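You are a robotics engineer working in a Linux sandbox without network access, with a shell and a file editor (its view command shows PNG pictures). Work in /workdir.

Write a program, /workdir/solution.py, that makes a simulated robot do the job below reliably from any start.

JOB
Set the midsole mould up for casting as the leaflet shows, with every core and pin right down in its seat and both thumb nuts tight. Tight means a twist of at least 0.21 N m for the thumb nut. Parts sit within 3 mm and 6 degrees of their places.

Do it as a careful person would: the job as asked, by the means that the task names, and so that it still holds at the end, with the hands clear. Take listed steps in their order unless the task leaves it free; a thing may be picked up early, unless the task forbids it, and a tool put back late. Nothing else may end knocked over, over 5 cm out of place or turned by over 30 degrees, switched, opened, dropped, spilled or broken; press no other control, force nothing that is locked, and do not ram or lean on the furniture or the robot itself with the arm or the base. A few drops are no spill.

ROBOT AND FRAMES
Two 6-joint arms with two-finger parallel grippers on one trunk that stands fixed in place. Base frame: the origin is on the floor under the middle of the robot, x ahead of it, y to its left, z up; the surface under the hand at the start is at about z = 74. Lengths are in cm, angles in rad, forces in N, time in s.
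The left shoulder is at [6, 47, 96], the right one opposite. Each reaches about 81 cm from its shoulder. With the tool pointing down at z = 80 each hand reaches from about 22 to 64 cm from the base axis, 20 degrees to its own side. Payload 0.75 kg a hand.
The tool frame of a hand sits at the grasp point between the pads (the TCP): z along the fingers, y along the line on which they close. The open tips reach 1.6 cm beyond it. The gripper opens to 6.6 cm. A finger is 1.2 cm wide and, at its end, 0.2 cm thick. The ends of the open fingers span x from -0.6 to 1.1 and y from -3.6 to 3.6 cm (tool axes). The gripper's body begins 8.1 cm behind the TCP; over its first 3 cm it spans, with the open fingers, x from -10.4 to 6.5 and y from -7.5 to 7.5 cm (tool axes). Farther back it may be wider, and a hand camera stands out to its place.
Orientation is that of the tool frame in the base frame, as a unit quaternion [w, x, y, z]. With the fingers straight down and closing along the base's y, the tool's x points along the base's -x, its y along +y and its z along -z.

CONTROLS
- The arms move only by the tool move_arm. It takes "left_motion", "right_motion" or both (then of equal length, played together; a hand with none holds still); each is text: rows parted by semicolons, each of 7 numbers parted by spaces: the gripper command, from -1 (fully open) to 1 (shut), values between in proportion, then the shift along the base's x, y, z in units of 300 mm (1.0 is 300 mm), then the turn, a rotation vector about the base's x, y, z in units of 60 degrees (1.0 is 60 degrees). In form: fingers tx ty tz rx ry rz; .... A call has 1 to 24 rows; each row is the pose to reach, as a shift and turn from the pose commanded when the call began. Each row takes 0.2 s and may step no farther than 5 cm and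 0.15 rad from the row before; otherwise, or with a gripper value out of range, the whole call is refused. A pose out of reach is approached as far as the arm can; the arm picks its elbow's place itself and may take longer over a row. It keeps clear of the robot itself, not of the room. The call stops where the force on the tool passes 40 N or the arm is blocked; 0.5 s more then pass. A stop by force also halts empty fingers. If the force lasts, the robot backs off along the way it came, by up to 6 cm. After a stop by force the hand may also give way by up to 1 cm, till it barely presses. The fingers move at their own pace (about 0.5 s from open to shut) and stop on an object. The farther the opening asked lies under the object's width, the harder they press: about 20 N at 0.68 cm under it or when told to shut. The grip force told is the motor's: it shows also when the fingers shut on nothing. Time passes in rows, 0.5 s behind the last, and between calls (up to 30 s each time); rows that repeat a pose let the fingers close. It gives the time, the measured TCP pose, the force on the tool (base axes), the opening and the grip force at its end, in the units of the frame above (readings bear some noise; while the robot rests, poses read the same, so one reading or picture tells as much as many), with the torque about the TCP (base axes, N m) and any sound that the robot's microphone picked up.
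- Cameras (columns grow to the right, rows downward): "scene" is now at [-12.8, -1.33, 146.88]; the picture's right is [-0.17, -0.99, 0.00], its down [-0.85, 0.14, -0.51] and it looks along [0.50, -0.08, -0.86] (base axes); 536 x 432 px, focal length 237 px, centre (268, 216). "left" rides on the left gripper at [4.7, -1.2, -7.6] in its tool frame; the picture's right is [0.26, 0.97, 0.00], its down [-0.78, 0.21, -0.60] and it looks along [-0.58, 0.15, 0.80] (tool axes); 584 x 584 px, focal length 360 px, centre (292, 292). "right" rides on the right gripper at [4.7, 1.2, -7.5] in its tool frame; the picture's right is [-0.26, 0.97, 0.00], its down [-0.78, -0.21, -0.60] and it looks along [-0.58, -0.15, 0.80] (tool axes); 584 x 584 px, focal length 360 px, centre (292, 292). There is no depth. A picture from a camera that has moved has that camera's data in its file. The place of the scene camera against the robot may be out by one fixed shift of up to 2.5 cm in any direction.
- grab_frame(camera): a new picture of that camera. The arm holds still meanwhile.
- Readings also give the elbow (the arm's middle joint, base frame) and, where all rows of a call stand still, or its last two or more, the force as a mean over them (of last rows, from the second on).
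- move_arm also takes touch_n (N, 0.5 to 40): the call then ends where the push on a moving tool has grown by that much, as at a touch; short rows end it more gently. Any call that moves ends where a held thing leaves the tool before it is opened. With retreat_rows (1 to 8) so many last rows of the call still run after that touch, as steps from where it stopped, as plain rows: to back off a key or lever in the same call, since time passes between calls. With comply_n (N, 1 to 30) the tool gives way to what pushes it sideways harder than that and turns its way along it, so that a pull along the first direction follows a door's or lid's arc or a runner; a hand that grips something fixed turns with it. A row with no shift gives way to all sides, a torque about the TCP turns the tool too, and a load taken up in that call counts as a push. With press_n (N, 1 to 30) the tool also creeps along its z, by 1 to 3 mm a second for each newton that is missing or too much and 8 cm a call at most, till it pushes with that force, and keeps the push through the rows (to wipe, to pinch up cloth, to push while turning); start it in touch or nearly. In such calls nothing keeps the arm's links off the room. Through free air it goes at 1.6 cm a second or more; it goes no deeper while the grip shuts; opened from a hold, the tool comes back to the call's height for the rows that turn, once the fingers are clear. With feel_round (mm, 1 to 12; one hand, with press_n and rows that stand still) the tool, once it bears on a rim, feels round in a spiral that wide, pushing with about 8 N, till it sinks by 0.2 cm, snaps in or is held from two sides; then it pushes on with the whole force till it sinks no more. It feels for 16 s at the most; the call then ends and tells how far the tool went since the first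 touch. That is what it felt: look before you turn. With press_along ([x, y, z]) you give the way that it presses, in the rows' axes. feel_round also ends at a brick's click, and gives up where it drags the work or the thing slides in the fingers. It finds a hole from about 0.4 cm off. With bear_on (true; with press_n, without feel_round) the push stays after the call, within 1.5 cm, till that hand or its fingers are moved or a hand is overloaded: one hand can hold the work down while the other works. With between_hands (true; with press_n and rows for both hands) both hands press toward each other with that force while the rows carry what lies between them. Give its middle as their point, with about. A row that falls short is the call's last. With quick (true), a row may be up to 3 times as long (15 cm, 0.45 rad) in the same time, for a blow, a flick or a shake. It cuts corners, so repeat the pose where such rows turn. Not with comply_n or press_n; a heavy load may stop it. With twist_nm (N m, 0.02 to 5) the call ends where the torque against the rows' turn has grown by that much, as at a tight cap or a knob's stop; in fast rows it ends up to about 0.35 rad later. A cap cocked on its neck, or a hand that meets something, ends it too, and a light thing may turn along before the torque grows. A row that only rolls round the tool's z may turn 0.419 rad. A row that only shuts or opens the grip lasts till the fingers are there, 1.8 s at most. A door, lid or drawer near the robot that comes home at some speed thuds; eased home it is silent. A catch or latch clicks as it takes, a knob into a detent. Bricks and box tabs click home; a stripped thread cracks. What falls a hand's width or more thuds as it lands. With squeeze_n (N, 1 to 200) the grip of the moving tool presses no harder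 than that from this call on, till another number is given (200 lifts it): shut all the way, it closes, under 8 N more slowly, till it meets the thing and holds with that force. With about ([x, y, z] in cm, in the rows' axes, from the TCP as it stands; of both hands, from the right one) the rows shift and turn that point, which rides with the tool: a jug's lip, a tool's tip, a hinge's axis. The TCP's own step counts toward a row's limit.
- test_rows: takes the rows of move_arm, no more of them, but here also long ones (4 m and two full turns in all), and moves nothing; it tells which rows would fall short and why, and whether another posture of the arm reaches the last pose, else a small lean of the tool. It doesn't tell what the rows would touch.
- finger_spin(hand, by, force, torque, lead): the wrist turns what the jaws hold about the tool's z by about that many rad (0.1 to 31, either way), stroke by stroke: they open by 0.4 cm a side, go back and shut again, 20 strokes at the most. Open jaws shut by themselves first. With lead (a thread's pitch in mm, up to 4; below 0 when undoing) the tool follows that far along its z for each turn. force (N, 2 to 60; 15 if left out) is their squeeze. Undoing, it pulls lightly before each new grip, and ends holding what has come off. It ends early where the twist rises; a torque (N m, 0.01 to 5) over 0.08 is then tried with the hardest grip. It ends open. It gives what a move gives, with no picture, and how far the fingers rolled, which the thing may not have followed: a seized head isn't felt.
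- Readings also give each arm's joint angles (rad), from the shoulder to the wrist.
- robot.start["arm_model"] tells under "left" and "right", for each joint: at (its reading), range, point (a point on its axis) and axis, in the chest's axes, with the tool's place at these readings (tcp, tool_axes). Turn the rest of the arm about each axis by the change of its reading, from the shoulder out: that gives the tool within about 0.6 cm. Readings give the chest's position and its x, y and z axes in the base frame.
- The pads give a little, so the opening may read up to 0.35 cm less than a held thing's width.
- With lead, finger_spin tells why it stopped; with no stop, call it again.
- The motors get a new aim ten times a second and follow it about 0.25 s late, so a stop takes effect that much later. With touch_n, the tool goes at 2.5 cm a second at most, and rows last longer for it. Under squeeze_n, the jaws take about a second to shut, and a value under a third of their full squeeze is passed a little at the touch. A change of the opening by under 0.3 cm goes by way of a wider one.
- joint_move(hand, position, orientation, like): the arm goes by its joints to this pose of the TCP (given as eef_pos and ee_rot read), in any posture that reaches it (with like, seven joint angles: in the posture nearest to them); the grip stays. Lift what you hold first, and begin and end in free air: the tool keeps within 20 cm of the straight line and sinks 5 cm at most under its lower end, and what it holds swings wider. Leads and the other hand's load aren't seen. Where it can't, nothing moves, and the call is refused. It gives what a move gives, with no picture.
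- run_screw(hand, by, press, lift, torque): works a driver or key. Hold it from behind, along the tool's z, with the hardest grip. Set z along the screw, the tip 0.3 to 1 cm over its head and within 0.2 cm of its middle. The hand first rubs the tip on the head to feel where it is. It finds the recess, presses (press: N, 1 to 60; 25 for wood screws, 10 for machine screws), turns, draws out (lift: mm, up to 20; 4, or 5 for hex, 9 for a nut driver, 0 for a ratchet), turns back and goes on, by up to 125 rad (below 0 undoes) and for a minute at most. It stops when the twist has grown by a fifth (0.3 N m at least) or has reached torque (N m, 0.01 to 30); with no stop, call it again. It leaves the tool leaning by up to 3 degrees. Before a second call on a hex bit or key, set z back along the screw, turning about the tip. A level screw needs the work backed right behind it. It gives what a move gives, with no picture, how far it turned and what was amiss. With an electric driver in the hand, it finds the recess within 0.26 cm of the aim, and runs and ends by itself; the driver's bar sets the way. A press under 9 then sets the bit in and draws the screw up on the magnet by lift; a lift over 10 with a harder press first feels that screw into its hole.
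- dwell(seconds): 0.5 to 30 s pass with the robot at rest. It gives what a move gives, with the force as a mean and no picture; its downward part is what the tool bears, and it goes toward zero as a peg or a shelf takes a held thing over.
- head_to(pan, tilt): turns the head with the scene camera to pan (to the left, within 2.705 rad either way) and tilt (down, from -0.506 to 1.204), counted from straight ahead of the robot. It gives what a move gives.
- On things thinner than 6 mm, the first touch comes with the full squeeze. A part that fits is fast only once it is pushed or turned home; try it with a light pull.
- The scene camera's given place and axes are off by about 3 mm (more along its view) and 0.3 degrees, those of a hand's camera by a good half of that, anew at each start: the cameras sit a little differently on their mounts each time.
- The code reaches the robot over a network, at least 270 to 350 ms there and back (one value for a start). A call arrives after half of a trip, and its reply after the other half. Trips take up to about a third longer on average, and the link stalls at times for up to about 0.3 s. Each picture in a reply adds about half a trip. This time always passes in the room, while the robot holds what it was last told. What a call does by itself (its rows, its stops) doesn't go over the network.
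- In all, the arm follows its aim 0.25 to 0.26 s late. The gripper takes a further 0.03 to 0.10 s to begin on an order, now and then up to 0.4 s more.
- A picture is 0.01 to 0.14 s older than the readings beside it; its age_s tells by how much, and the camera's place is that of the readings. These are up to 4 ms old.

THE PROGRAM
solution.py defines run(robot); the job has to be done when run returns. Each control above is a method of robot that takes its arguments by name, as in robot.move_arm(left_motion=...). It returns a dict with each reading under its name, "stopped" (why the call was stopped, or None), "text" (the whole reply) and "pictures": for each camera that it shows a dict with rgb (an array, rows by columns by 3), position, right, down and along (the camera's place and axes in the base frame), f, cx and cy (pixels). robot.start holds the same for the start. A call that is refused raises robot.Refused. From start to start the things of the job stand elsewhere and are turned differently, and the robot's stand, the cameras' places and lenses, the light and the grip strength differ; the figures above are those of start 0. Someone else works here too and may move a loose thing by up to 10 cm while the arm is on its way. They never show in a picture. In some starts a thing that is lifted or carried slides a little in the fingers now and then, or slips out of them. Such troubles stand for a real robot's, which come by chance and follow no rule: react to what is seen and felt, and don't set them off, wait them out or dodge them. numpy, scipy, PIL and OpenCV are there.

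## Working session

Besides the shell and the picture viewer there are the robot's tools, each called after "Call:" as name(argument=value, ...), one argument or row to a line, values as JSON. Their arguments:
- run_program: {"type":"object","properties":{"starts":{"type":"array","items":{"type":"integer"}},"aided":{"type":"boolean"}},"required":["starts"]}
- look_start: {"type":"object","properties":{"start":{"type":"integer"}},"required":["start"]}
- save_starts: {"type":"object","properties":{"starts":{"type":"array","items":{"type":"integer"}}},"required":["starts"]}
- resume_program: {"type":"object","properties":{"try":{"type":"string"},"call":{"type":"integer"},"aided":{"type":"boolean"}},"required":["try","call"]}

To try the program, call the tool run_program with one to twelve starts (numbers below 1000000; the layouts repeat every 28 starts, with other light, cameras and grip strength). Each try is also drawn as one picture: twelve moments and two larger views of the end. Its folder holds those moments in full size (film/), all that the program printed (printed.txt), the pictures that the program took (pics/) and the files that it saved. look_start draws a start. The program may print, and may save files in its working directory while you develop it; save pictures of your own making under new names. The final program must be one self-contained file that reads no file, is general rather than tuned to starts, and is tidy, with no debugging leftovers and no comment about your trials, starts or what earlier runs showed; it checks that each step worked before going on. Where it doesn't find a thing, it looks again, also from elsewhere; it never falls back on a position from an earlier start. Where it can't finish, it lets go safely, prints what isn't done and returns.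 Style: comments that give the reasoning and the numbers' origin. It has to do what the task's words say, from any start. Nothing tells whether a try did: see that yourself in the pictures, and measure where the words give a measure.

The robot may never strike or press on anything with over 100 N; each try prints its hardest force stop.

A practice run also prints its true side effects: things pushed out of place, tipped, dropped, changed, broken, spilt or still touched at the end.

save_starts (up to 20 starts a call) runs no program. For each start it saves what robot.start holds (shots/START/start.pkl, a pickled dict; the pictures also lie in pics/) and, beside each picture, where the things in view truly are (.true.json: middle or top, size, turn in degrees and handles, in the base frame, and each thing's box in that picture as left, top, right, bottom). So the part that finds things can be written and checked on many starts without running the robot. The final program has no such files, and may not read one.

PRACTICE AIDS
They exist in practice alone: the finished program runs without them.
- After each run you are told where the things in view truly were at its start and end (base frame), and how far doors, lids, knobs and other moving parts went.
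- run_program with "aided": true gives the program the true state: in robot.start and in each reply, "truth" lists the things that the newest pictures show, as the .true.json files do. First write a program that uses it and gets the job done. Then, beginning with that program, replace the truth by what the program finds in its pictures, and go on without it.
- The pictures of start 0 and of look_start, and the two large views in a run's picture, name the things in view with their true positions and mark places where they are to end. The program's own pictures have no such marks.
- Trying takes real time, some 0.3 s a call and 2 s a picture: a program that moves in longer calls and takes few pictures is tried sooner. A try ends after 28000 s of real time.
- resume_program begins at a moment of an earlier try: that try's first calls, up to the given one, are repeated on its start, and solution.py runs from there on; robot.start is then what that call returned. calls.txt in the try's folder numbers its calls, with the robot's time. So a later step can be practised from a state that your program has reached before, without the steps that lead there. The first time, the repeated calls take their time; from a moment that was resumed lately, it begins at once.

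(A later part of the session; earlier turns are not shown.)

```bash
cd /workdir; cat src/40_arm.py
```

```text
# ---------------------------------------------------------------- the arms

class Chain:
    """An arm's joints: waist, shoulder, elbow, forearm roll, wrist pitch and wrist roll. Their signs are those
    of the right arm; lengths come from the robot's own arm model."""

    USED = [0, 1, 3, 4, 5, 6]
    AXES = np.eye(3)[[2, 1, 1, 0, 1, 0]]
    TOOL_AXES = rotm((0, np.pi / 2, 0))

    def __init__(self, start, side):
        model = start["arm_model"][side]
        at, points, axes, limits = (np.array(model[key])[self.USED] for key in ("at", "point", "axis", "range"))
        self.shoulder = points[1] + start["chest position"]
        upper, fore, hand = points[2] - points[1], points[4] - points[2], np.array(model["tcp"]) - points[4]
        self.signs = np.sign([axes[0, 2], 1, 1, axes[3] @ fore, 1, axes[5] @ hand])
        self.low, self.high = np.sort(limits * self.signs[:, None], axis=1).T
        self.lengths = np.linalg.norm([upper, fore, hand], axis=1)
        # The upper arm is crooked forward, so this is also the elbow's reading when the arm is straight.
        self.crook = np.arctan2(np.cross(UP, upper) @ axes[1], upper[2]) - at[1]
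        up, forward = self.lengths[0] * np.cos(self.crook), self.lengths[0] * np.sin(self.crook)
        self.links = np.array([(0, 0, 0), (forward, 0, up), (self.lengths[1], 0, 0), (0, 0, 0),
                               (self.lengths[2], 0, 0), (0, 0, 0)])

    def walk(self, q):
        """The tool's pose, and each joint's place and axis."""
        R, place, places, axes = np.eye(3), self.shoulder, [], []
        for axis, link, angle in zip(self.AXES, self.links, q - [0, 0, np.pi / 2, 0, 0, 0]):
            places.append(place)
            axes.append(R @ axis)
            R = R @ rotm(axis * angle)
            place = place + R @ link
        return pose(place, R @ self.TOOL_AXES), np.array(places), np.array(axes)

    def forward(self, q):
        return self.walk(q)[0]

    def inverse(self, T):
        """The joints for one pose or many, with the elbow up and the wrist bent down; NaN beyond the arm's length."""
        upper, fore, hand = self.lengths
        x, y, z = np.moveaxis(T[..., :3, 3] - hand * T[..., :3, 2] - self.shoulder, -1, 0)
        cos_bend = (x * x + y * y + z * z - upper ** 2 - fore ** 2) / (2 * upper * fore)
        bend, waist = np.arccos(np.where(np.abs(cos_bend) <= 1, cos_bend, np.nan)), np.arctan2(y, x)
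        lean = np.arctan2(np.hypot(x, y), z) - np.arctan2(fore * np.sin(bend), upper + fore * cos_bend)
        c, s, level, down = np.cos(waist), np.sin(waist), np.sin(lean + bend), -np.cos(lean + bend)
        forearm = np.stack([c * level, s * level, -down, -s, c, 0 * c, c * down, s * down, level], -1)
        W = forearm.reshape(c.shape + (3, 3)) @ T[..., :3, :3] @ self.TOOL_AXES.T
        return np.stack([waist, lean - self.crook, bend + self.crook, np.arctan2(W[..., 1, 0], -W[..., 2, 0]),
                         np.arccos(np.clip(W[..., 0, 0], -1, 1)), np.arctan2(W[..., 0, 1], W[..., 0, 2])], -1)


class Arm:
    """One arm with its camera. Its joints read up to 3 degrees wrong, so it learns from pictures of the mould where
    its hand really is. All poses that it takes and gives are real ones."""

    # Friction lets each joint trail its command by SLACK in the direction it last moved; weight pulls it down by SAG.
    SLACK = np.array([3.0, 16.0, 7.0, 5.0, 5.0, 6.0]) / 1000
    SAG = np.array([0.0, 15.0, 5.0, 0.0, -10.0, 0.0]) / 1000
    FULL_WIDTH = 6.6

    def __init__(self, robot, side):
        self.robot, self.side, self.chain = robot, side, Chain(robot.start, side)
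        self.reading = robot.start
        self.opening = self.FULL_WIDTH
        self.trail = np.zeros(6)            # where each joint is in its slack, from -1 to 1
        self.excess = np.zeros(6)           # how far the command lies beyond that, when the hand bears on something
        self.q = self.read_joints()
        self.given_mount = inv(self.chain.forward(self.q)) @ View(robot.start["pictures"][side]).camera
        self.mount = self.given_mount
        self.mount_cov = spread(0.17, 0.17, 0.17, 0.003, 0.003, 0.003)
        self.body = np.vstack([solid.dots(1.5) for solid in body_solids(np.sign(self.mount[1, 3]))])
        # The errors: six joint offsets, a twist of the camera, and a shift of the shoulder against the mould.
        self.errors = np.zeros(15)
        self.errors_cov = spread(*[0.04] * 6, *[0.2] * 3, *[0.004] * 3, 2.0, 2.0, 0.3)
        self.calibrated = self.parked = False
        self.load = self.held = None        # the part in the fingers, and its pose in the tool's frame

    # ---- where the hand is

    def read_joints(self):
        """Joint readings have three decimals; the tool's place is told more finely, so it trims them."""
        q = np.array(self.reading[self.side + "_joint angles"])[Chain.USED] * self.chain.signs
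        T, places, axes = self.chain.walk(q)
        slope = np.cross(axes, T[:3, 3] - places).T
        miss = self.reading[self.side + "_eef_pos"] - T[:3, 3]
        return q + slope.T @ np.linalg.solve(slope @ slope.T + 100 * np.eye(3), miss)

    def camera_at(self, q):
        errors = self.errors
        return pose(errors[12:]) @ self.chain.forward(q + errors[:6]) @ self.given_mount @ twist(errors[6:12])

    def tool_at(self, q):
        return self.camera_at(q) @ inv(self.mount)

    def joints_for(self, T):
        errors = self.errors
        read = pose(-errors[12:]) @ T @ (self.mount @ inv(self.given_mount @ twist(errors[6:12])))
        return self.chain.inverse(read) - errors[:6]

    def strain(self, q):
        """How awkward postures are (infinite if they won't do). Near a straight elbow or wrist, small moves of the
        tool take large ones of the joints and come out coarse."""
        shoulder, elbow, roll, wrist, spin = np.moveaxis(q, -1, 0)[1:]
        fine = ((q > self.chain.low + 0.12) & (q < self.chain.high - 0.12)).all(-1)
        fine &= (elbow > 0.56) & (wrist > 0.25) & (shoulder < 1.25)
        strain = np.maximum(1.0 - elbow, 0) ** 2 / 0.1 + np.maximum(0.6 - wrist, 0) ** 2 / 0.1
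        return np.where(fine, strain + 0.25 * roll ** 2 + 0.08 * spin ** 2, np.inf)

    @property
    def tool(self):
        return self.tool_at(self.q)

    @property
    def width(self):
        return self.reading[self.side + "_width"]

    @property
    def force(self):
        return np.array(self.reading[self.side + "_ft_force"])

    @property
    def torque(self):
        return np.array(self.reading[self.side + "_ft_torque"])

    def bearing(self, point):
        return np.arctan2(point[1] - self.chain.shoulder[1], point[0] - self.chain.shoulder[0])

    def camera_slope(self, q):
        """How the errors move the camera, as twists in its own frame."""
        camera = self.camera_at(q)
        _, places, axes = self.chain.walk(q + self.errors[:6])
        back = camera[:3, :3].T
        joints = np.vstack([back @ np.cross(axes, camera[:3, 3] - places - self.errors[12:]).T, back @ axes.T])
        return np.hstack([joints, np.eye(6), np.vstack([back, np.zeros((3, 3))])])

    # What the joint offsets leave unexplained: about 0.7 mm and 0.1 degrees.
    REST = spread(0.07, 0.07, 0.07, 0.002, 0.002, 0.002)

    def doubt(self, view, T):
        """The covariance that a thing at T seems to have in a view, because the hand's pose is unsure."""
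        slope, A = self.camera_slope(view.q), adjoint(inv(T) @ view.camera)
        return A @ (slope @ self.errors_cov @ slope.T + self.REST) @ A.T

    def learn(self, view, fit, real, real_cov=np.zeros((6, 6))):
        """A Kalman step: a thing that is really at one pose showed at another. Moves the view and the fit along."""
        in_camera = inv(view.camera) @ fit.T
        A = adjoint(inv(in_camera))
        noise = np.linalg.inv(A.T @ fit.info @ A + 1e-2 * np.eye(6)) + self.REST
        noise += adjoint(in_camera) @ real_cov @ adjoint(in_camera).T
        before = self.errors
        for _ in range(3):
            slope = self.camera_slope(view.q)
            miss = untwist(inv(self.camera_at(view.q)) @ real @ inv(in_camera))
            gain = self.errors_cov @ slope.T @ np.linalg.inv(slope @ self.errors_cov @ slope.T + noise)
            self.errors = before + gain @ (miss + slope @ (self.errors - before))
        self.errors_cov = (np.eye(15) - gain @ slope) @ self.errors_cov
        view.camera = self.camera_at(view.q)
        fit.T = view.camera @ in_camera

    def look(self):
        """A picture from the hand. Its camera data tell the joints' present readings."""
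        view = View(self.robot.grab_frame(camera=self.side)["pictures"][self.side])
        _, places, axes = self.chain.walk(self.q)
        read = self.chain.forward(self.q) @ self.given_mount
        slope = np.vstack([np.cross(axes, read[:3, 3] - places).T, 20 * axes.T])
        miss = np.r_[view.camera[:3, 3] - read[:3, 3], 20 * rotv(view.camera[:3, :3] @ read[:3, :3].T)]
        self.note(self.q + np.linalg.solve(slope.T @ slope + np.eye(6), slope.T @ miss), np.zeros(6))
        view.q, view.camera = self.q, self.camera_at(self.q)
        view.hand = view.depth = view.depth_of([solid.at(self.tool) for solid in finger_solids(self.width)])
        return view

    def measure_mount(self, view):
        """Finds the open fingers in a picture, and so the camera's place on the hand."""
        hand, table = view.hand, finger_edges(self.width)
        view.depth = np.full_like(hand, 1e3)
        expected = view.camera @ inv(self.mount)
        A = adjoint(self.mount)
        fit = view.fit(lambda eye: table, expected, A @ self.mount_cov @ A.T, rounds=((24, 3.0),) + View.WIDE)
        view.depth = hand
        if fit.share > 0.6:
            self.mount = inv(fit.T) @ view.camera
        return fit.share > 0.6

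    # ---- moving

    def note(self, q, commanded):
        """Keeps track of the slack, from how far the joints were told to move and how far they did."""
        moved = q - self.q
        trail = np.clip(self.trail + (commanded - moved) / self.SLACK, -1, 1)
        self.trail = np.where((np.abs(moved) > 0.006) & (moved * commanded > 0), np.sign(moved), trail)
        self.q = q

    def command(self):
        """The joints that the arm is being told to hold, as near as they can be known."""
        return self.q - self.SAG + self.trail * self.SLACK

    def send(self, changes, hold=1, bear=False, **options):
        """Changes the commanded joints by each of these amounts in turn, and holds the last for some rows. With bear,
        the hand is expected to be held back; the next move then first takes back what the joints didn't follow."""
        start = self.command()
        poses = [self.chain.forward(start + self.excess)]
        for change in list(changes) + [changes[-1]] * hold:
            previous, goal = poses[-1], self.chain.forward(start + change)
            step = untwist(inv(previous) @ goal)
            count = int(max(np.linalg.norm(step[:3]) / 4.8, np.linalg.norm(step[3:]) / 0.145)) + 1
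            poses += [between(previous, goal, (k + 1) / count) for k in range(count)]
        for k in range(1, len(poses), 24):
            origin = poses[k - 1]
            rows = [np.r_[1 - 2 * self.opening / self.FULL_WIDTH, (T[:3, 3] - origin[:3, 3]) / 30,
                          rotv(T[:3, :3] @ origin[:3, :3].T) / (np.pi / 3)] for T in poses[k:k + 24]]
            text = "; ".join(" ".join(f"{value:.6f}" for value in row) for row in rows)
            self.reading = self.robot.move_arm(**{self.side + "_motion": text}, **options)
            if self.reading["stopped"]:
                break
        self.note(self.read_joints(), changes[-1])
        self.excess = start + changes[-1] - self.command() if bear else np.zeros(6)
        if self.reading["stopped"]:
            # After a stop the robot takes the measured pose for its command.
            self.trail, self.excess = np.clip(self.SAG / self.SLACK, -1, 1), np.zeros(6)
            if "twist_nm" not in options:
                raise Setback(self.reading["stopped"])

    def follow(self, path, hold=1, **options):
        """Goes through a list of joint values. Each joint's command leads by its slack, so that it starts on time."""
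        path = np.vstack([self.q, path])
        if np.isnan(path).any():
            raise Setback("the way leads out of reach")
        trails = [self.trail]
        for lead in np.clip(np.diff(path, axis=0) / 0.002, -1, 1):
            trails.append(trails[-1] + np.abs(lead) * (np.sign(lead) - trails[-1]))
        commands = path + np.array(trails) * self.SLACK
        self.send(commands[1:] - commands[0], hold, **options)
        if not self.reading["stopped"]:
            trail = np.where(np.ptp(path, axis=0) > 0.006, trails[-1], self.trail)
            self.excess += (self.trail - trail) * self.SLACK * options.get("bear", False)
            self.trail = trail

    def shift(self, point, *goals, step=0.5, **options):
        """Takes a point that rides with the tool straight to each goal in turn. The robot follows small turns only
        to about half a degree, so these rows don't turn; they are found by playing the joints' slack through."""
        start, q = self.command(), self.q
        origin, stops = self.chain.forward(start), [apply(self.tool, point), *goals]
        marks = np.vstack([np.linspace(a, b, min(int(np.linalg.norm(b - a) / step) + 1, 18 // len(goals)) + 1)[1:]
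                           for a, b in zip(stops, goals)])
        offset, aim, changes = np.zeros(3), start, []
        for mark in marks:
            reached = q
            for _ in range(25):
                miss = mark - apply(self.tool_at(reached), point)
                further = self.chain.inverse(pose(offset + 0.8 * miss) @ origin)
                if np.linalg.norm(miss) < 0.01 or np.isnan(further).any():
                    break
                offset, aim = offset + 0.8 * miss, further
                reached = np.clip(q, aim + self.SAG - self.SLACK, aim + self.SAG + self.SLACK)
            q = reached
            changes.append(aim - start)
        self.send(changes, 2, **options)

    def settle(self, point, goal, tolerance, tries, leeway=0.15):
        """Corrects until the point is over the goal. The shoulder's friction allows less care in height."""
        for _ in range(tries):
            miss = goal - apply(self.tool, point)
            if np.linalg.norm(miss[:2]) < tolerance and abs(miss[2]) < leeway:
                break
            self.shift(point, goal - UP * np.clip(miss[2], -leeway / 2, leeway / 2))

    def line(self, start, end, step):
        """The joint values along a straight way."""
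        x = untwist(inv(start) @ end)
        count = int(max(np.linalg.norm(x[:3]) / step, np.linalg.norm(x[3:]) / (0.04 * step))) + 1
        return self.joints_for(np.array([between(start, end, (k + 1) / count) for k in range(count)]))

    def arc(self, start, end, step):
        """The joint values along a way on which all joints turn evenly, with the hand kept from dipping."""
        ends = self.joints_for(np.array([start, end]))
        if np.isnan(ends).any():
            return ends
        poses = [self.tool_at(q) for q in np.linspace(*ends, 9)]
        moves = np.array([untwist(inv(A) @ B) for A, B in zip(poses, poses[1:])])
        count = int(8 * max(np.linalg.norm(moves[:, :3], axis=1).max() / step,
                            np.linalg.norm(moves[:, 3:], axis=1).max() / (0.04 * step))) + 1
        # The first and last rows are shorter, so that what is carried isn't jerked.
        shares = np.r_[0.4, np.arange(1, count), count - 0.4, count] / count
        path = ends[0] + shares[:, None] * (ends[1] - ends[0])
        poses = np.array([self.tool_at(q) for q in path])
        poses[:, 2, 3] = start[2, 3] + shares * (end[2, 3] - start[2, 3])
        level = self.joints_for(poses)
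        return np.where(np.isfinite(self.strain(level))[:, None], level, path)

    def slide(self, T, step=1.0):
        self.follow(self.line(self.tool, T, step), 2)

    def grip(self, opening):
        self.opening = opening
        self.send([np.zeros(6)], 2)
```

```bash
cd /workdir; cat src/50_bench.py src/60_plan.py
```

```text
# ---------------------------------------------------------------- what is where

class Part:
    def __init__(self, kind, T):
        self.kind, self.T = kind, T
        self.loose = True           # neither in a hand nor in its seat
        self.yaw_doubt = 0.3
        self.failures = 0

    @property
    def middle(self):
        return apply(self.T, self.kind.body.middle)

    @property
    def hulls(self):
        return [hull.at(self.T) for hull in self.kind.hulls]

    @property
    def vague(self):
        return self.kind is LUMPS[self.kind.hue]


def resting(T, centre, shift, height, lean, yaw):
    """A covariance for a shape at T from doubts along and about the bench's axes through a centre."""
    A = adjoint(inv(T) @ pose(centre))
    return A @ spread(shift, shift, height, lean, lean, yaw) @ A.T


def scattered(T, reach, step, yaws=(0.0,)):
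    offsets = np.arange(-reach, reach + 1e-6, step)
    return [pose((x, y, 0)) @ pose(T[:3, 3], rotm(UP * yaw) @ T[:3, :3]) for x in offsets for y in offsets for yaw in yaws]


def levelled(T, height):
    return upright((*T[:2, 3], height), yaw_of(T))


class Bench:
    """All that is known of the things on the bench."""

    def __init__(self):
        self.mould = self.rack = self.leaflet = self.top = None
        self.parts = []

    def fixtures(self):
        return ([solid.at(self.mould) for solid in [MOULD_BLOCK, MOULD_BASE] + STUD_SOLIDS] +
                [RACK_BLOCK.at(self.rack), RACK_TABS.at(self.rack), LEAFLET_WEDGE.at(self.leaflet)])

    def solids(self, without=None):
        return self.fixtures() + [hull for part in self.parts if part is not without for hull in part.hulls]

    def surfaces(self, without=None):
        """The bodies that are wide enough for a part to lie on."""
        return [solid for solid in self.solids(without) if 8 < solid.radius < 20]

    def over(self, point, T, solid):
        return solid.gap(np.r_[apply(inv(T), point)[:2], solid.middle[2]]) < 0

    def level_under(self, point, without=None):
        tops = [(solid.points[:, 2].max(), solid) for solid in self.surfaces(without)]
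        level = max([BENCH] + [top for top, solid in tops if solid.gap(np.r_[point[:2], top - 0.1]) < 0])
        x, y, _ = apply(inv(self.mould), point)
        if level < self.mould[2, 3] + 0.1 and cv2.pointPolygonTest(CAVITY_OUTLINE, (x, y), False) > 0:
            return self.mould[2, 3] + FLOOR
        return level

    def bears(self, points):
        """Whether the bench's top lies under all these points."""
        cells = np.round((np.atleast_2d(points)[:, :2] - View.GRID[0, 0]) / 0.4).astype(int)
        return (cells >= 0).all() and (cells < self.top.shape[::-1]).all() and self.top[cells[:, 1], cells[:, 0]].all()

    # ---- from the head's camera

    @staticmethod
    def locate(view, shape, level, height, taken=()):
        """The best place for a large flat thing, other than those taken; None if nothing is like it."""
        fits = []
        for T in view.search(shape, level, height):
            for start in (T, T @ upright((0, 0, 0), np.pi)):
                if all(apart(start, other) > 9 for other in taken):
                    fits.append(view.fit(shape, start, spread(1, 1, 0.3, 0.005, 0.005, 0.06), rounds=((3, 0.8),) * 3))
        best = max(fits, key=lambda fit: fit.count, default=None)
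        return levelled(best.T, height) if best is not None and best.share > 0.4 else None

    def lay_out(self, view):
        """Finds the mould, the rack, the leaflet and the bench's outline; tells whether the first two were there."""
        self.mould = self.locate(view, mould_edges, 0, BENCH + MOULD_HEIGHT)
        if self.mould is None:
            return False
        self.rack = self.locate(view, rack_edges, 0, BENCH + RACK_HEIGHT, [self.mould])
        if self.rack is None:
            return False
        # The leaflet faces the robot from behind the mould. Unseen, it is taken to stand as near as it could.
        behind = upright((self.mould[0, 3] + 8, self.mould[1, 3], BENCH), -np.pi / 2)
        poses = [T for T in scattered(behind, 24, 1.0, np.arange(-0.4, 0.41, 0.05)) if T[0, 3] >= behind[0, 3] - 1]
        fits = [view.fit(lambda eye: LEAFLET_EDGES, T, spread(1, 1, 0.5, 0.02, 0.005, 0.05), rounds=View.NARROW)
                for T in view.best_of(lambda eye: LEAFLET_EDGES, poses, 1.5, 5, 3.0)]
        best = max(fits, key=lambda fit: fit.count)
        self.leaflet = levelled(best.T, BENCH) if best.share > 0.5 else behind
        # The bench is the piece of its colour round the mould, with the holes filled that the things make in it.
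        green = view.from_above(view.hue("bench").astype(np.uint8), BENCH)
        _, pieces = cv2.connectedComponents(cv2.morphologyEx(green, cv2.MORPH_OPEN, np.ones((5, 5))))
        near = pieces[(np.linalg.norm(View.GRID - self.mould[:2, 3], axis=-1) < 25) & (pieces > 0)]
        piece = (pieces == np.bincount(near, minlength=1).argmax()).astype(np.uint8)
        top = cv2.fillConvexPoly(np.zeros_like(piece), cv2.convexHull(cv2.findNonZero(piece)), 1)
        self.top = cv2.erode(top, np.ones((11, 11))) > 0
        return True

    def find_plate(self, view):
        T = self.locate(view, PLATE.edges, PLATE_THICKNESS, BENCH, [self.mould, self.rack])
        if T is not None:
            self.parts = [part for part in self.parts if part.kind is not PLATE] + [Part(PLATE, T)]

    # ---- small parts

    def shows(self, view, part):
        """Whether a picture would show the part in the open."""
        points = part.middle + 0.4 * np.array([(0, 0, 1), (1, 0, 1), (-1, 0, 1), (0, 1, 1), (0, -1, 1)])
        pixels, depth = view.project(points), apply(inv(view.camera), points)[:, 2]
        view.depth = view.hand
        return (view.inside(pixels, 25) & view.in_sight(pixels, depth) & (depth > 5)).all() and not any(
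            solid.hides(points, view.camera[:3, 3], 0.3).any()
            for solid in self.solids(part) if solid.gap(points).min() > 0.3)

    def ground(self, view, pixel):
        """The point that a patch of colour stands for, and the level under it; None for the leaflet's pictures and
        for what lies off the bench."""
        eye, end = view.camera[:3, 3], view.on_level(pixel, BENCH)
        share = min([1.0] + [solid.hit(eye, end - eye) for solid in self.surfaces()])
        board = LEAFLET_WEDGE.at(self.leaflet).hit(eye, end - eye, 0.5)
        if board < share and (1 - board) * (eye[2] - BENCH) > 2.8:
            return None
        level = self.level_under(eye + (share + 0.002) * (end - eye))
        point = view.on_level(pixel, level + 0.9)
        return (point, level) if self.bears(point) else None

    def notice(self, view):
        """Drops the loose parts that a picture shows to be gone, and adds those that have turned up."""
        eye = view.camera[:3, 3]
        for hue in ("red", "brass", "blue", "green"):
            patches = view.patches(view.hue(hue))

            def belongs(pixel, part):
                """The head's camera may be 2 cm off, that of a hand a few mm."""
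                distance = np.linalg.norm(part.middle - eye)
                ray = unit(view.camera[:3, :3] @ view.rays(pixel))
                leeway = 0.02 * distance + (1.5 if part.vague else 0.0)
                return np.linalg.norm(np.cross(ray, part.middle - eye)) < part.kind.body.radius * 0.8 + leeway

            for part in [part for part in self.parts if part.kind.hue == hue and part.loose]:
                near = np.linalg.norm(part.middle - eye) < 40
                if near and self.shows(view, part) and not any(belongs(pixel, part) for pixel, _ in patches):
                    self.parts.remove(part)
            for pixel, area in sorted(patches, key=lambda patch: -patch[1]):
                owners = [part for part in self.parts if part.kind.hue == hue and belongs(pixel, part)]
                ground = self.ground(view, pixel) if all(part.vague for part in owners) else None
                if ground is None:
                    continue
                point, level = ground
                distance = np.linalg.norm(point - eye)
                if not 0.5 < area * (apply(inv(view.camera), point)[2] / view.f) ** 2 < 20:
                    continue
                for owner in owners:
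                    self.parts.remove(owner)
                lump = Part(LUMPS[hue], upright((*point[:2], level)))
                lump.failures = max([0] + [owner.failures for owner in owners])
                part = self.identify(view, hue, pixel, level) if distance < 40 and self.shows(view, lump) else None
                if part is not None or level < BENCH + 1:
                    self.parts.append(part or lump)

    def likeness(self, view, kind, fit, mask):
        """From 0 to 1: how well a fit's edges lie, and how well it covers the patch of its colour."""
        cover = view.cover([solid.at(fit.T) for solid in ([kind.body] if kind is PIN else kind.solids)])
        near = cv2.dilate(cover.astype(np.uint8), np.ones((25, 25))) > 0
        return (fit.share + (cover & mask).sum() / ((cover | mask & near).sum() + 1)) / 2

    def identify(self, view, hue, pixel, level):
        """The part that a patch of colour is, trying each kind in its usual way of lying first."""
        view.blocked_by([solid for solid in self.solids() if solid.radius > 8])
        best, most = None, 0.62
        for way in range(3):
            for kind in [kind for kind in COLOURED + [GUIDE] if kind.hue == hue and way < len(kind.rests)]:
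                rest = kind.rests[way]
                middle = apply(rest, kind.body.middle)
                centre = view.on_level(pixel, level + middle[2])
                span = 2 * np.pi if abs(rest[2, 2]) < 0.5 else kind.period or 0.1
                for yaw in np.arange(0, span - 0.01, np.pi / 8):
                    T = upright(centre, yaw) @ pose(-middle) @ rest
                    fit = view.fit(kind.edges, T, resting(T, centre, 0.5, 0.04, 0.005, 0.3), rounds=View.WIDE[1:])
                    likeness = self.likeness(view, kind, fit, view.hue(hue)) - 0.03 * way
                    if likeness > most:
                        best, most = Part(kind, fit.T), likeness
            if most > 0.8:
                break
        return best

    def measure(self, view, part, reach=1.2):
        """Fits a loose part anew, up to reach from where it was. Tells whether it was there."""
        kind, T = part.kind, part.T
        view.blocked_by(self.solids(part))
        starts = [T] + view.best_of(kind.edges, scattered(T, reach, reach / 8), 2.0, 3, 0.4)
        fit = view.best_fit(kind.edges, T, resting(T, part.middle, reach / 2, 0.04, 0.005, part.yaw_doubt), starts)
        if fit.share < 0.5:
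            return False
        part.T = fit.T
        part.yaw_doubt = np.sqrt(fit.T[2, :3] @ fit.cov[3:, 3:] @ fit.T[2, :3] + 0.02 ** 2)
        return True


# ---------------------------------------------------------------- choosing how to hold and where to look from

SPARE = 1.1                 # how much wider than a part the fingers open


def tool_axes(tilt, azimuth=0.0):
    """Fingers down, leaning by tilt toward the azimuth; the camera is on the side away from it."""
    return rotm(UP * azimuth) @ rotm((0, -tilt, 0)) @ np.diag([-1.0, 1.0, -1.0])


def hand_dots(arm, opening):
    """Points on the fingers and on the rest of the hand, in the tool's frame."""
    return finger_dots(opening), arm.body


def clearance(T, dots, solids, level=-np.inf):
    """The least gap between the hand at T and some solids. The fingers aren't tested against what stays under the
    level; the body, whose shape is known less well, counts as 0.5 cm larger."""
    fingers, body = (apply(T, points) for points in dots)
    least = 5.0
    for solid in solids:
        top = solid.points[:, 2].max()
        for points, larger in ((body, 0.5), (fingers, 0.0))[:1 + (top > level + 0.1)]:
            points = points[points[:, 2] < top + least + larger]
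            if len(points):
                least = min(least, solid.gap(points).min() - larger)
    return min(least, body[:, 2].min() - BENCH - 0.5)


class Grips:
    """The ways to hold a kind of part: tool poses in its frame, with the width between the pads and a cost."""

    def __init__(self, kind):
        closings = {0: [0], 1: [0, np.pi / 2], 2: [np.pi / 2, -np.pi / 2]}[round(kind.period / np.pi)]
        ways = [(closing, rank, tilt, depth) for closing in closings for rank in range(len(kind.holds))
                for tilt in np.arange(-36, 36) * np.pi / 36 for depth in (0.8, 0.5, 0.25, 0.0)]
        self.poses = np.array([pose((*kind.body.middle[:2], kind.holds[rank]), tool_axes(tilt, closing)) @
                               pose(UP * depth - TIP) for closing, rank, tilt, depth in ways])
        self.widths = np.array([kind.length if closing else kind.width for closing, _, _, _ in ways])
        self.costs = np.array([0.6 * (closing != 0) + 0.4 * rank + 2 * (0.8 - depth) ** 2
                               for closing, rank, _, depth in ways])


class Site:
    """A pose of a part, as a place where one arm takes it or leaves it. Each grip can be used in every turn that
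    leaves the part looking the same."""

    def __init__(self, bench, arm, part, T, grips, rise=3.5, wanted=None):
        kind = part.kind
        self.arm, self.T, self.grips, self.turns, self.known = arm, T, grips, kind.turns, {}
        self.solids = bench.solids(part)
        self.level = bench.level_under(apply(T, kind.body.middle), part)
        if kind is PLATE:
            self.solids, self.level = self.solids + [PLATE_SLAB.at(T)], T[2, 3] + PLATE_THICKNESS
        self.tools = T @ kind.turns @ grips.poses[:, None]
        upward, height = self.tools[..., 2, :3], self.tools[..., 2, 3]
        floor = (height + upward @ TIP - 0.49 * np.abs(upward[..., 0]) - self.level -
                 (grips.widths[:, None] / 2 + 0.9) * np.abs(upward[..., 1]))
        likely = (floor > 0.28) & (upward[..., 2] < -0.45)
        if wanted is not None:
            likely &= wanted[:, None]
        tools = self.tools[likely]
        # Tilted a little with the camera low, the hand sees a part's foot and the hole under it.
        tilt = -np.arcsin(tools[:, 2, 0])
        self.costs = np.full(floor.shape, np.inf)
        self.costs[likely] = (arm.strain(arm.joints_for(tools)) + 0.2 * arm.strain(arm.joints_for(raised(tools, rise))) +
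                              np.where(tilt > 0.25, 2.0, 4.0) * (tilt - 0.25) ** 2 +
                              8 * np.maximum(0.55 - floor[likely], 0) ** 2)
        self.bounds = self.costs.min(1)
        # The cavity is wide enough for the fingers, so its walls don't count.
        if abs(self.level - bench.mould[2, 3] - FLOOR) < 0.01:
            self.level -= FLOOR

    def best(self, grip):
        """The cost of a grip in its best turn, and that turn."""
        if grip not in self.known:
            dots, best = hand_dots(self.arm, self.grips.widths[grip] + SPARE), (np.inf, None)
            for turn in np.argsort(self.costs[grip]):
                if self.costs[grip, turn] >= best[0]:
                    break
                gap = clearance(self.tools[grip, turn], dots, self.solids, self.level)
                cost = self.costs[grip, turn] + 6 * max(0.9 - gap, 0) ** 2
                if gap > 0.1 and cost < best[0]:
                    best = cost, self.turns[turn]
            self.known[grip] = best
        return self.known[grip]


class Move:
    """The cheapest way for one arm to take a part from one site to another, if there is one below a limit."""

    def __init__(self, part, source, target, limit=np.inf):
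        self.part, self.arm, self.cost, self.final = part, source.arm, np.inf, True
        grips = source.grips
        bounds = grips.costs + source.bounds + target.bounds
        for grip in np.argsort(bounds):
            if bounds[grip] >= min(self.cost, limit):
                break
            (leave, leave_turn) = target.best(grip)
            if leave < np.inf and grips.costs[grip] + leave + source.best(grip)[0] < min(self.cost, limit):
                take, take_turn = source.best(grip)
                self.cost = grips.costs[grip] + leave + take
                self.grip, self.width = grips.poses[grip], grips.widths[grip]
                self.take_turn, self.leave_turn, self.goal = take_turn, leave_turn, target.T @ leave_turn


def free_spots(bench, part, near):
    """Poses in which a part could lie on the open bench, spot by spot outward from a point."""
    kind, solids = part.kind, bench.solids(part)
    for spot in sorted(scattered(upright((*near, BENCH)), 21, 3.0), key=lambda T: np.linalg.norm(T[:2, 3] - near)):
        poses = []
        for rest in kind.rests:
            span = 2 * np.pi if abs(rest[2, 2]) < 0.5 else kind.period or 0.1
            for yaw in np.arange(0, span - 0.01, np.pi / 6):
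                T = spot @ upright((0, 0, 0), yaw_of(bench.mould) + yaw) @ rest
                dots = apply(T, kind.dots)
                if bench.bears(dots) and min(solid.gap(dots).min() for solid in solids) > (1.8 if kind is PLATE else 3):
                    poses.append(T)
        if poses:
            yield poses


def plan_move(bench, arms, parts, goal, rise):
    """The next move toward a goal for one of some like parts: straight there if that is handy enough, else to a spot
    on the bench where either hand can take it in another way."""
    grips = Grips(parts[0].kind)
    best, least, ends = None, np.inf, []
    for part in parts:
        sources = [Site(bench, arm, part, part.T, grips) for arm in arms]
        targets = [Site(bench, arm, part, goal, grips, rise) for arm in arms]
        ends += [(part, source, target) for source in sources for target in targets
                 if source.bounds.min() + target.bounds.min() < np.inf]
        for source, target in zip(sources, targets):
            move = Move(part, source, target, least - 2 * part.failures)
            if move.cost < np.inf:
                best, least = move, move.cost + 2 * part.failures
    for part, source, target in sorted(ends, key=lambda end: end[1].bounds.min() + end[2].bounds.min()):
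        # Setting a part down and taking it again is only worth it where it spares much awkwardness.
        extra = 4 + 2 * part.failures
        # Each arm works most easily about 27 cm ahead of its shoulder and as far inward.
        near = np.mean([site.arm.chain.shoulder[:2] * (1, 0.43) + (27, 0) for site in (source, target)], axis=0)
        for count, poses in zip(range(10), free_spots(bench, part, near)):
            if source.bounds.min() + target.bounds.min() + extra >= least or (count >= 3 and least < np.inf):
                break
            for T in poses:
                first = Move(part, source, Site(bench, source.arm, part, T, grips, wanted=source.bounds < np.inf),
                             least - extra - target.bounds.min())
                if first.cost < np.inf:
                    second = Move(part, Site(bench, target.arm, part, T, grips, wanted=target.bounds < np.inf), target,
                                  least - extra - first.cost)
                    if second.cost < np.inf:
                        best, least, first.final = first, first.cost + second.cost + extra, False
    return best


def viewpoint(bench, arm, point, distance, slant=0.8, side=0.0):
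    """A cost and a tool pose from which the hand's camera sees a point. The line of sight should lean by slant from
    the vertical and be turned by side from the arm's own bearing."""
    solids, dots, choices = bench.solids(), hand_dots(arm, arm.FULL_WIDTH), []
    for tilt in np.arange(-0.2, 0.9, 0.15):
        for turn in np.arange(-1.5, 1.6, 0.25):
            for lower in (0.0, 0.25):
                for further in (1.0, 1.25, 1.6):
                    axes = tool_axes(tilt, arm.bearing(point) + turn)
                    sight = axes @ rotm((0, lower, 0)) @ arm.mount[:3, 2]
                    choices.append((pose(point - further * distance * sight - axes @ arm.mount[:3, 3], axes),
                                    6 * (np.arccos(-sight[2]) - slant) ** 2 + 2 * (turn - side) ** 2 + lower +
                                    3 * (further - 1)))
    poses, costs = (np.array(column) for column in zip(*choices))
    costs += arm.strain(arm.joints_for(poses))
    blocks = [solid for solid in solids if solid.gap(point) > 0.8]
    for k in np.argsort(costs)[:np.isfinite(costs).sum()]:
        eye = apply(poses[k], arm.mount[:3, 3])
        if (apply(poses[k], TIP)[2] > BENCH + 4 and not any(solid.hides(point, eye, 0.6) for solid in blocks) and
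                clearance(poses[k], dots, solids) > (1.8 if arm.calibrated else 4.5)):
            return costs[k], poses[k]
    return np.inf, None


def plan_way(bench, arm, goal):
    """Joint values up, across and down to a tool pose. The way is as low as is safe, so that a part that slips
    doesn't fall far."""
    here, solids = arm.tool, bench.solids(arm.load)
    fingers, body = hand_dots(arm, max(arm.width, arm.opening))
    if arm.load is not None:
        fingers = np.vstack([fingers, apply(arm.held, arm.load.kind.dots)])
    step = 3.0 if arm.load is None else 2.2

    def lifted(T, height):
        for rise in np.arange(height - T[2, 3], 0.2, -1.0):
            if arm.joints_for(raised(T, rise))[2] > 0.45:
                return raised(T, rise)
        return T

    for height in min(here[2, 3], goal[2, 3]) + np.arange(0, 24, 1.5):
        start, end = lifted(here, height), lifted(goal, height)
        across = arm.arc(start, end, step)
        if np.isnan(across).any():
            break
        poses = [start] + [arm.tool_at(q) for q in across]
        if all(apply(T, fingers)[:, 2].min() > BENCH + 2.5 and clearance(T, (fingers, body), solids) > 1.4
               for T in poses):
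            # The arm follows 0.25 s late; a row's wait at each corner keeps it from cutting them.
            up = [] if start is here else [arm.line(here, start, 1.5), arm.joints_for(start)]
            down = [] if end is goal else [across[-1], arm.line(end, goal, 1.5)]
            return np.vstack(up + [across] + down)
    raise Setback("no free way")
```

```bash
cd /workdir; ls dev; cat dev/build.py dev/spy.py dev/lib.py dev/s1.py; cat dev/x0.py
```

```text
a3.py
ba.py
ba1.py
ba2.py
ba3.py
base0.py
build.py
c1.py
c2.py
col.py
e1.py
e2.py
e3.py
e4.py
e5.py
er1.py
er2.py
er3.py
err.pkl
g1.py
g2.py
k1.py
kin.py
lib.py
models.py
mont.py
mould.json
mv.py
plate.json
r1.py
r2.py
s1.py
spy.py
t1.py
t2.py
t3.py
t4.py
t4b.py
t5.py
t6.py
t7.py
trk.py
x0.py
x1.py
x2.py
x3.py
x4.py
x5.py
x6.py
x7.py
x8.py
"""build.py [final | extra files...]: concatenates src/*.py (+ dev extras) into solution.py"""
import glob,sys
src=''.join(open(f).read() for f in sorted(glob.glob('/workdir/src/*.py')))
for f in sys.argv[1:]:
    if f!='final': src+='\n\n'+open('/workdir/dev/'+f+'.py').read()
open('/workdir/solution.py','w').write(src)
compile(src,'solution.py','exec'); print(len(src.splitlines()),'lines')
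# ---- development only
import pickle as _pk, glob as _gl, copy as _cp, traceback as _tb
np.set_printoptions(precision=3, suppress=True, linewidth=200)
def _strip(o):
    o = dict(o); o['pictures'] = {k: {a: b for a, b in p.items() if a != 'rgb'} for k, p in o.get('pictures', {}).items()}
    return o
class _Refused(Exception): pass
class EndOfLog(BaseException): pass
class Spy:
    """Logs every call. With replay=(run prefix, n), the first n calls are answered from that run's log."""
    def __init__(s, robot, replay=None):
        s.robot, s.log, s.n, s.old, s.upto = robot, [], 0, [], 0
        s.Refused = robot.Refused if robot else _Refused
        if replay:
            folder = sorted(_gl.glob('/workdir/runs/' + replay[0] + '*'))[0]
            s.old = _pk.load(open(folder + '/log.pkl', 'rb')); s.upto = len(s.old) - 1 if replay[1] is None else replay[1]
            s.folder = folder
            s.start = s.load(0); s.log.append(s.old[0])
        else:
            s.start = robot.start; s.keep('start', {}, s.start)
    def load(s, n):
        e = s.old[n]; o = _cp.deepcopy(e['out'])
        for k, p in o['pictures'].items(): p['rgb'] = cv2.imdecode(e['jpg'][k], 1)
        return o
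    def keep(s, name, kw, out):
        s.log.append(dict(name=name, kw=kw, out=_strip(out), jpg={k: cv2.imencode('.webp', p['rgb'], [cv2.IMWRITE_WEBP_QUALITY, 101])[1] if 0 else cv2.imencode('.png', p['rgb'], [cv2.IMWRITE_PNG_COMPRESSION, 1])[1] for k, p in out.get('pictures', {}).items()}))
    def __getattr__(s, name):
        def call(**kw):
            if s.n < s.upto:
                s.n += 1
                assert s.old[s.n]['name'] == name, (s.n, s.old[s.n]['name'], name)
                s.log.append(s.old[s.n]); return s.load(s.n)
            if s.robot is None: raise EndOfLog()
            out = getattr(s.robot, name)(**kw); s.n += 1; s.keep(name, kw, out)
            return out
        return call
    def things(s, name):
        for e in s.log[::-1]:
            T = e['out'].get('truth'); T = T['things'] if isinstance(T, dict) else T
            got = [t for t in T or [] if t['name'] == name]
            if got: return got
        return []
    def dump(s): _pk.dump(s.log, open('log.pkl', 'wb'))
def spied(job, replay=None):
    def run(robot):
        spy = Spy(robot, replay)
        try: job(spy)
        except Exception: _tb.print_exc(file=__import__('sys').stdout)
        finally: spy.dump()
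    return run
import glob,pickle,json,sys
_src=''.join(open(f).read() for f in sorted(glob.glob('/workdir/src/*.py')))
open('/tmp/all_src.py','w').write(_src)
exec(compile(_src,'/tmp/all_src.py','exec'))
np.set_printoptions(precision=3,suppress=True,linewidth=200)
def overlay(v,items,crop=None,sc=2,gamma=0.7):
    """items: (shape,T) ; returns upright BGR"""
    im=cv2.resize(np.uint8(255*(np.clip(v.rgb[...,::-1],0,255)/255)**gamma),None,fx=sc,fy=sc,interpolation=cv2.INTER_CUBIC); allp=[]
    for shape,T in items:
        M=inv(v.camera)@T; t=shape(inv(M)[:3,3]); px,n,d=v.lay(M,t); ok=(d>2)&v.inside(px)&v.in_sight(px,d)
        if ok.sum()==0: continue
        off,w=v.seek(t[ok],px[ok],n[ok],d[ok],2.5,0.9); allp.append(px[ok])
        for u,o,ww in zip(px[ok],off,w): cv2.circle(im,tuple(((u+0.5)*sc*4-2).astype(int)),4,(0,255,0) if abs(o)<1.3 and ww>0.3 else (255,0,255),-1,shift=2)
    if crop and allp:
        c=(np.vstack(allp).min(0)+np.vstack(allp).max(0))/2*sc; im=cv2.getRectSubPix(im,(crop,crop),tuple(map(float,c)))
    return im[::-1,::-1].copy()
def sheet(ims,cols,out='/workdir/view/a.png'):
    ims=list(ims)
    while len(ims)%cols: ims.append(0*ims[0])
    cv2.imwrite(out,np.vstack([np.hstack(ims[i:i+cols]) for i in range(0,len(ims),cols)]))
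def load(run):
    return pickle.load(open(sorted(glob.glob('/workdir/runs/'+run+'*'))[0]+'/log.pkl','rb'))
def view_of(e,camera=None):
    k,p=next(iter(e['out']['pictures'].items())); v=View(dict(p,rgb=cv2.imdecode(e['jpg'][k],1)))
    if camera is not None: v.camera=camera
    return v
def zoom(v,p,half=2.4,size=300,gamma=0.7,marks=()):
    c=v.project(np.array(p,float)); r=half*v.f/apply(inv(v.camera),p)[2]; s=size/(2*r)
    A=np.array([[-s,0,size/2+s*c[0]],[0,-s,size/2+s*c[1]]])
    im=cv2.warpAffine(np.uint8(255*(np.clip(v.rgb[...,::-1],0,255)/255)**gamma),A,(size,size),flags=cv2.INTER_CUBIC)
    for P,col in marks:
        for u in v.project(P): cv2.circle(im,tuple(((A@np.r_[u,1])*4).astype(int)),4,col,-1,shift=2)
    return im
exec(open('/workdir/dev/lib.py').read())
import time
ims=[]
for r in ('004_start0/pics/003','007_start0/pics/005','007_start11/pics/005','007_start4/pics/005'):
    p=json.load(open(f'/workdir/runs/{r}_scene.json')); p['rgb']=cv2.imread(f'/workdir/runs/{r}_scene.png')[...,::-1]
    v=View(p); B=Bench(); t=time.time(); ok=B.lay_out(v); print(r,ok,time.time()-t)
    if not ok: continue
    B.find_plate(v); B.notice(v); print(time.time()-t)
    for n,T in [('mould',B.mould),('rack',B.rack),('leaflet',B.leaflet)]+[(q.kind.name,q.T) for q in B.parts]: print('  ',n,T[:3,3].round(1),round(np.degrees(yaw_of(T))))
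    im=overlay(v,[(mould_edges,B.mould),(rack_edges,B.rack),(lambda e:LEAFLET_EDGES,B.leaflet)]+[(PLATE.edges,q.T) for q in B.parts if q.kind is PLATE],sc=2)[::-1,::-1].copy()
    c=cv2.findContours(B.top.astype(np.uint8),0,2)[0][0][:,0]
    cv2.polylines(im,[(v.project(np.c_[View.GRID[c[:,1],c[:,0]],np.full(len(c),74)])*2).astype(int)],True,(0,255,255))
    ims.append(im[150:600,100:950])
sheet(ims,2)
DOWN=np.diag([-1.,1,-1])
def tl(p,t=0.,az=0.): return pose(p,rotm(UP*az)@rotm((0,-t,0))@DOWN)
def mm(T,U): return untwist(pose(-T[:3,3])@U@pose(rotation=T[:3,:3].T))*[10,10,10,1000,1000,1000]
def calib(a,M,views,shape=mould_edges):
    for i,T in enumerate(views):
        a.swing(T); v=a.look()
        if i==0: print('mount',a.measure_mount(v))
        f=v.find(shape,M,a.doubt(v,M),0.12) if i==0 else v.fit(shape,M,a.doubt(v,M))
        print('calib',round(f.count),round(f.share,2)); a.learn(v,f,M)
def setup(robot):
    L,R=Arm(robot,'left'),Arm(robot,'right')
    gp=np.array([t['centre'] for t in robot.things('guide pin')])
    M=upright([gp[:,0].max()-2.7,gp[:,1].min()+36.6,77.8],-np.pi/2)
    L.swing(tl((25,35,98))); R.swing(tl((30,-35,98)))
    m=M[:3,3]
    calib(R,M,[tl(m+(-10,-8,14),0.3,0.6),tl(m+(-3,-6,7),0.5,1.3),tl(m+(-2,-4,7),0.7,0.1)])
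    return L,R,M
TIP=np.array([0.33,0,1.6])
def at_tip(p,t,az,back=0.):
    T=tl(p,t,az); return T@pose(-TIP+[0,0,back])
def okq(a,T):
    q=a.joints_for(T); return q is not None and q[2]>0.62 and q[4]>0.3 and q[1]<1.15 and abs(q[5])<2.9
def show(a,o,tag=''):
    print(tag,'|',o['stopped'],'| tip',apply(a.tool,TIP).round(2),'F',a.force,'w',a.width,o[a.side+'_gripper_force'],'t',o['t'],[l for l in o['text'].split('\n') if not l.startswith(('left','right','chest','head','t:'))])
def tru(robot,name,p):
    t=min(robot.things(name),key=lambda t:np.linalg.norm(np.array(t['centre'])-p)); return t['centre'],t['yaw'],t['tilt']
def still(a,n=2,**kw):
    return a.send([np.zeros(6)],n-1,**kw)
def see_rack(a,K,first=False):
    v=a.look(); loose=spread(*([1,1,0.03,0.001,0.001,0.02] if first else [0.15,0.15,0.03,0.001,0.001,0.003]))
    f=v.find(rack_edges,K,a.doubt(v,K)+loose,0.06) if first else v.fit(rack_edges,K,a.doubt(v,K)+loose)
    a.learn(v,f,K,loose); print('  rack %.2f %d'%(f.share,f.count),(inv(K)@f.T)[:3,3]); return v,f.T
def see_mould(a,M,shape=mould_edges,block=()):
    v=a.look(); v.blocked_by(block); f=v.fit(shape,M,a.doubt(v,M)); a.learn(v,f,M); print('  mould %.2f %d'%(f.share,f.count),(inv(M)@f.T)[:3,3]); v.blocked_by([]); return v,f.T
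def in_hand(a,v,kind,held,tag=''):
    E=a.tool@held; A=adjoint(inv(held))
    g=pose((0.33,0,1.2)); B=adjoint(inv(held)@g)
    C=B@spread(0.3,0.08,0.3,0.01,0.06,0.02)@B.T
    st=v.best_of(kind.edges,[a.tool@pose((x,y,z))@held for x in np.arange(-.6,.61,.1) for y in (-.1,0,.1) for z in np.arange(-.6,.61,.15)],2.0,3,0.2)
    f=max((v.fit(kind.edges,E,C,T,View.WIDE[1:]) for T in [E]+[T for T,_ in st]),key=lambda f:f.count); new=inv(a.tool)@f.T
    robot=a.robot; robot.log[-1].setdefault('fits',[]).append((kind.name,inv(v.camera)@f.T,a.width))
    print('  in hand',tag,'%.2f %d'%(f.share,f.count),'foot moved',(new[:3,3]-held[:3,3]).round(2),'lean %.1f'%np.degrees(lean_of(f.T)),'true',tru(robot,kind.name,f.T[:3,3])[2]); return new
def press(a,n=10,**kw):
    down=a.chain.forward(a.q)[:3,:3]@a.tool[:3,:3].T@-UP
    return still(a,kw.pop('rows',2),press_n=n,press_along=[float(x) for x in down],**kw)
def put_pose(a,held,seat,t,az):
    """tool pose with the part upright on the seat, tool near (t,az)"""
    R0=tl((0,0,0),t,az)[:3,:3]; ax=R0@held[:3,2]; R1=rotm(np.cross(ax,UP))@R0
    return pose(seat-R1@held[:3,3],R1)

def fine(a,pt,goal,tag=''):
    a.shift(pt,goal); e=[(apply(a.tool,pt)-goal)*10]
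    for i in range(4):
        n=a.robot.n; a.settle(pt,goal,tries=1)
        if a.robot.n==n: break
        e.append((apply(a.tool,pt)-goal)*10)
    print('  fine',tag,*[x.round(1) for x in e])
def truth0(robot,name):
    st=robot.log[0]['out']['truth']; st=st['things'] if isinstance(st,dict) else st
    return [t for t in st if t['name']==name]
def see(a,kind,E,tag=''):
    v=a.look(); f=v.fit(kind.edges,E,spread(0.5,0.5,0.05,0.003,0.003,0.2 if kind.period else 0.01),rounds=((24,3),)+View.WIDE)
    robot=a.robot; robot.log[-1].setdefault('fits',[]).append((kind.name,inv(v.camera)@f.T,a.width))
    print('  see',kind.name,tag,'%.2f %d'%(f.share,f.count),f.T[:3,3],'yaw %.1f'%np.degrees(yaw_of(f.T)),tru(robot,kind.name,f.T[:3,3])); return f.T
```

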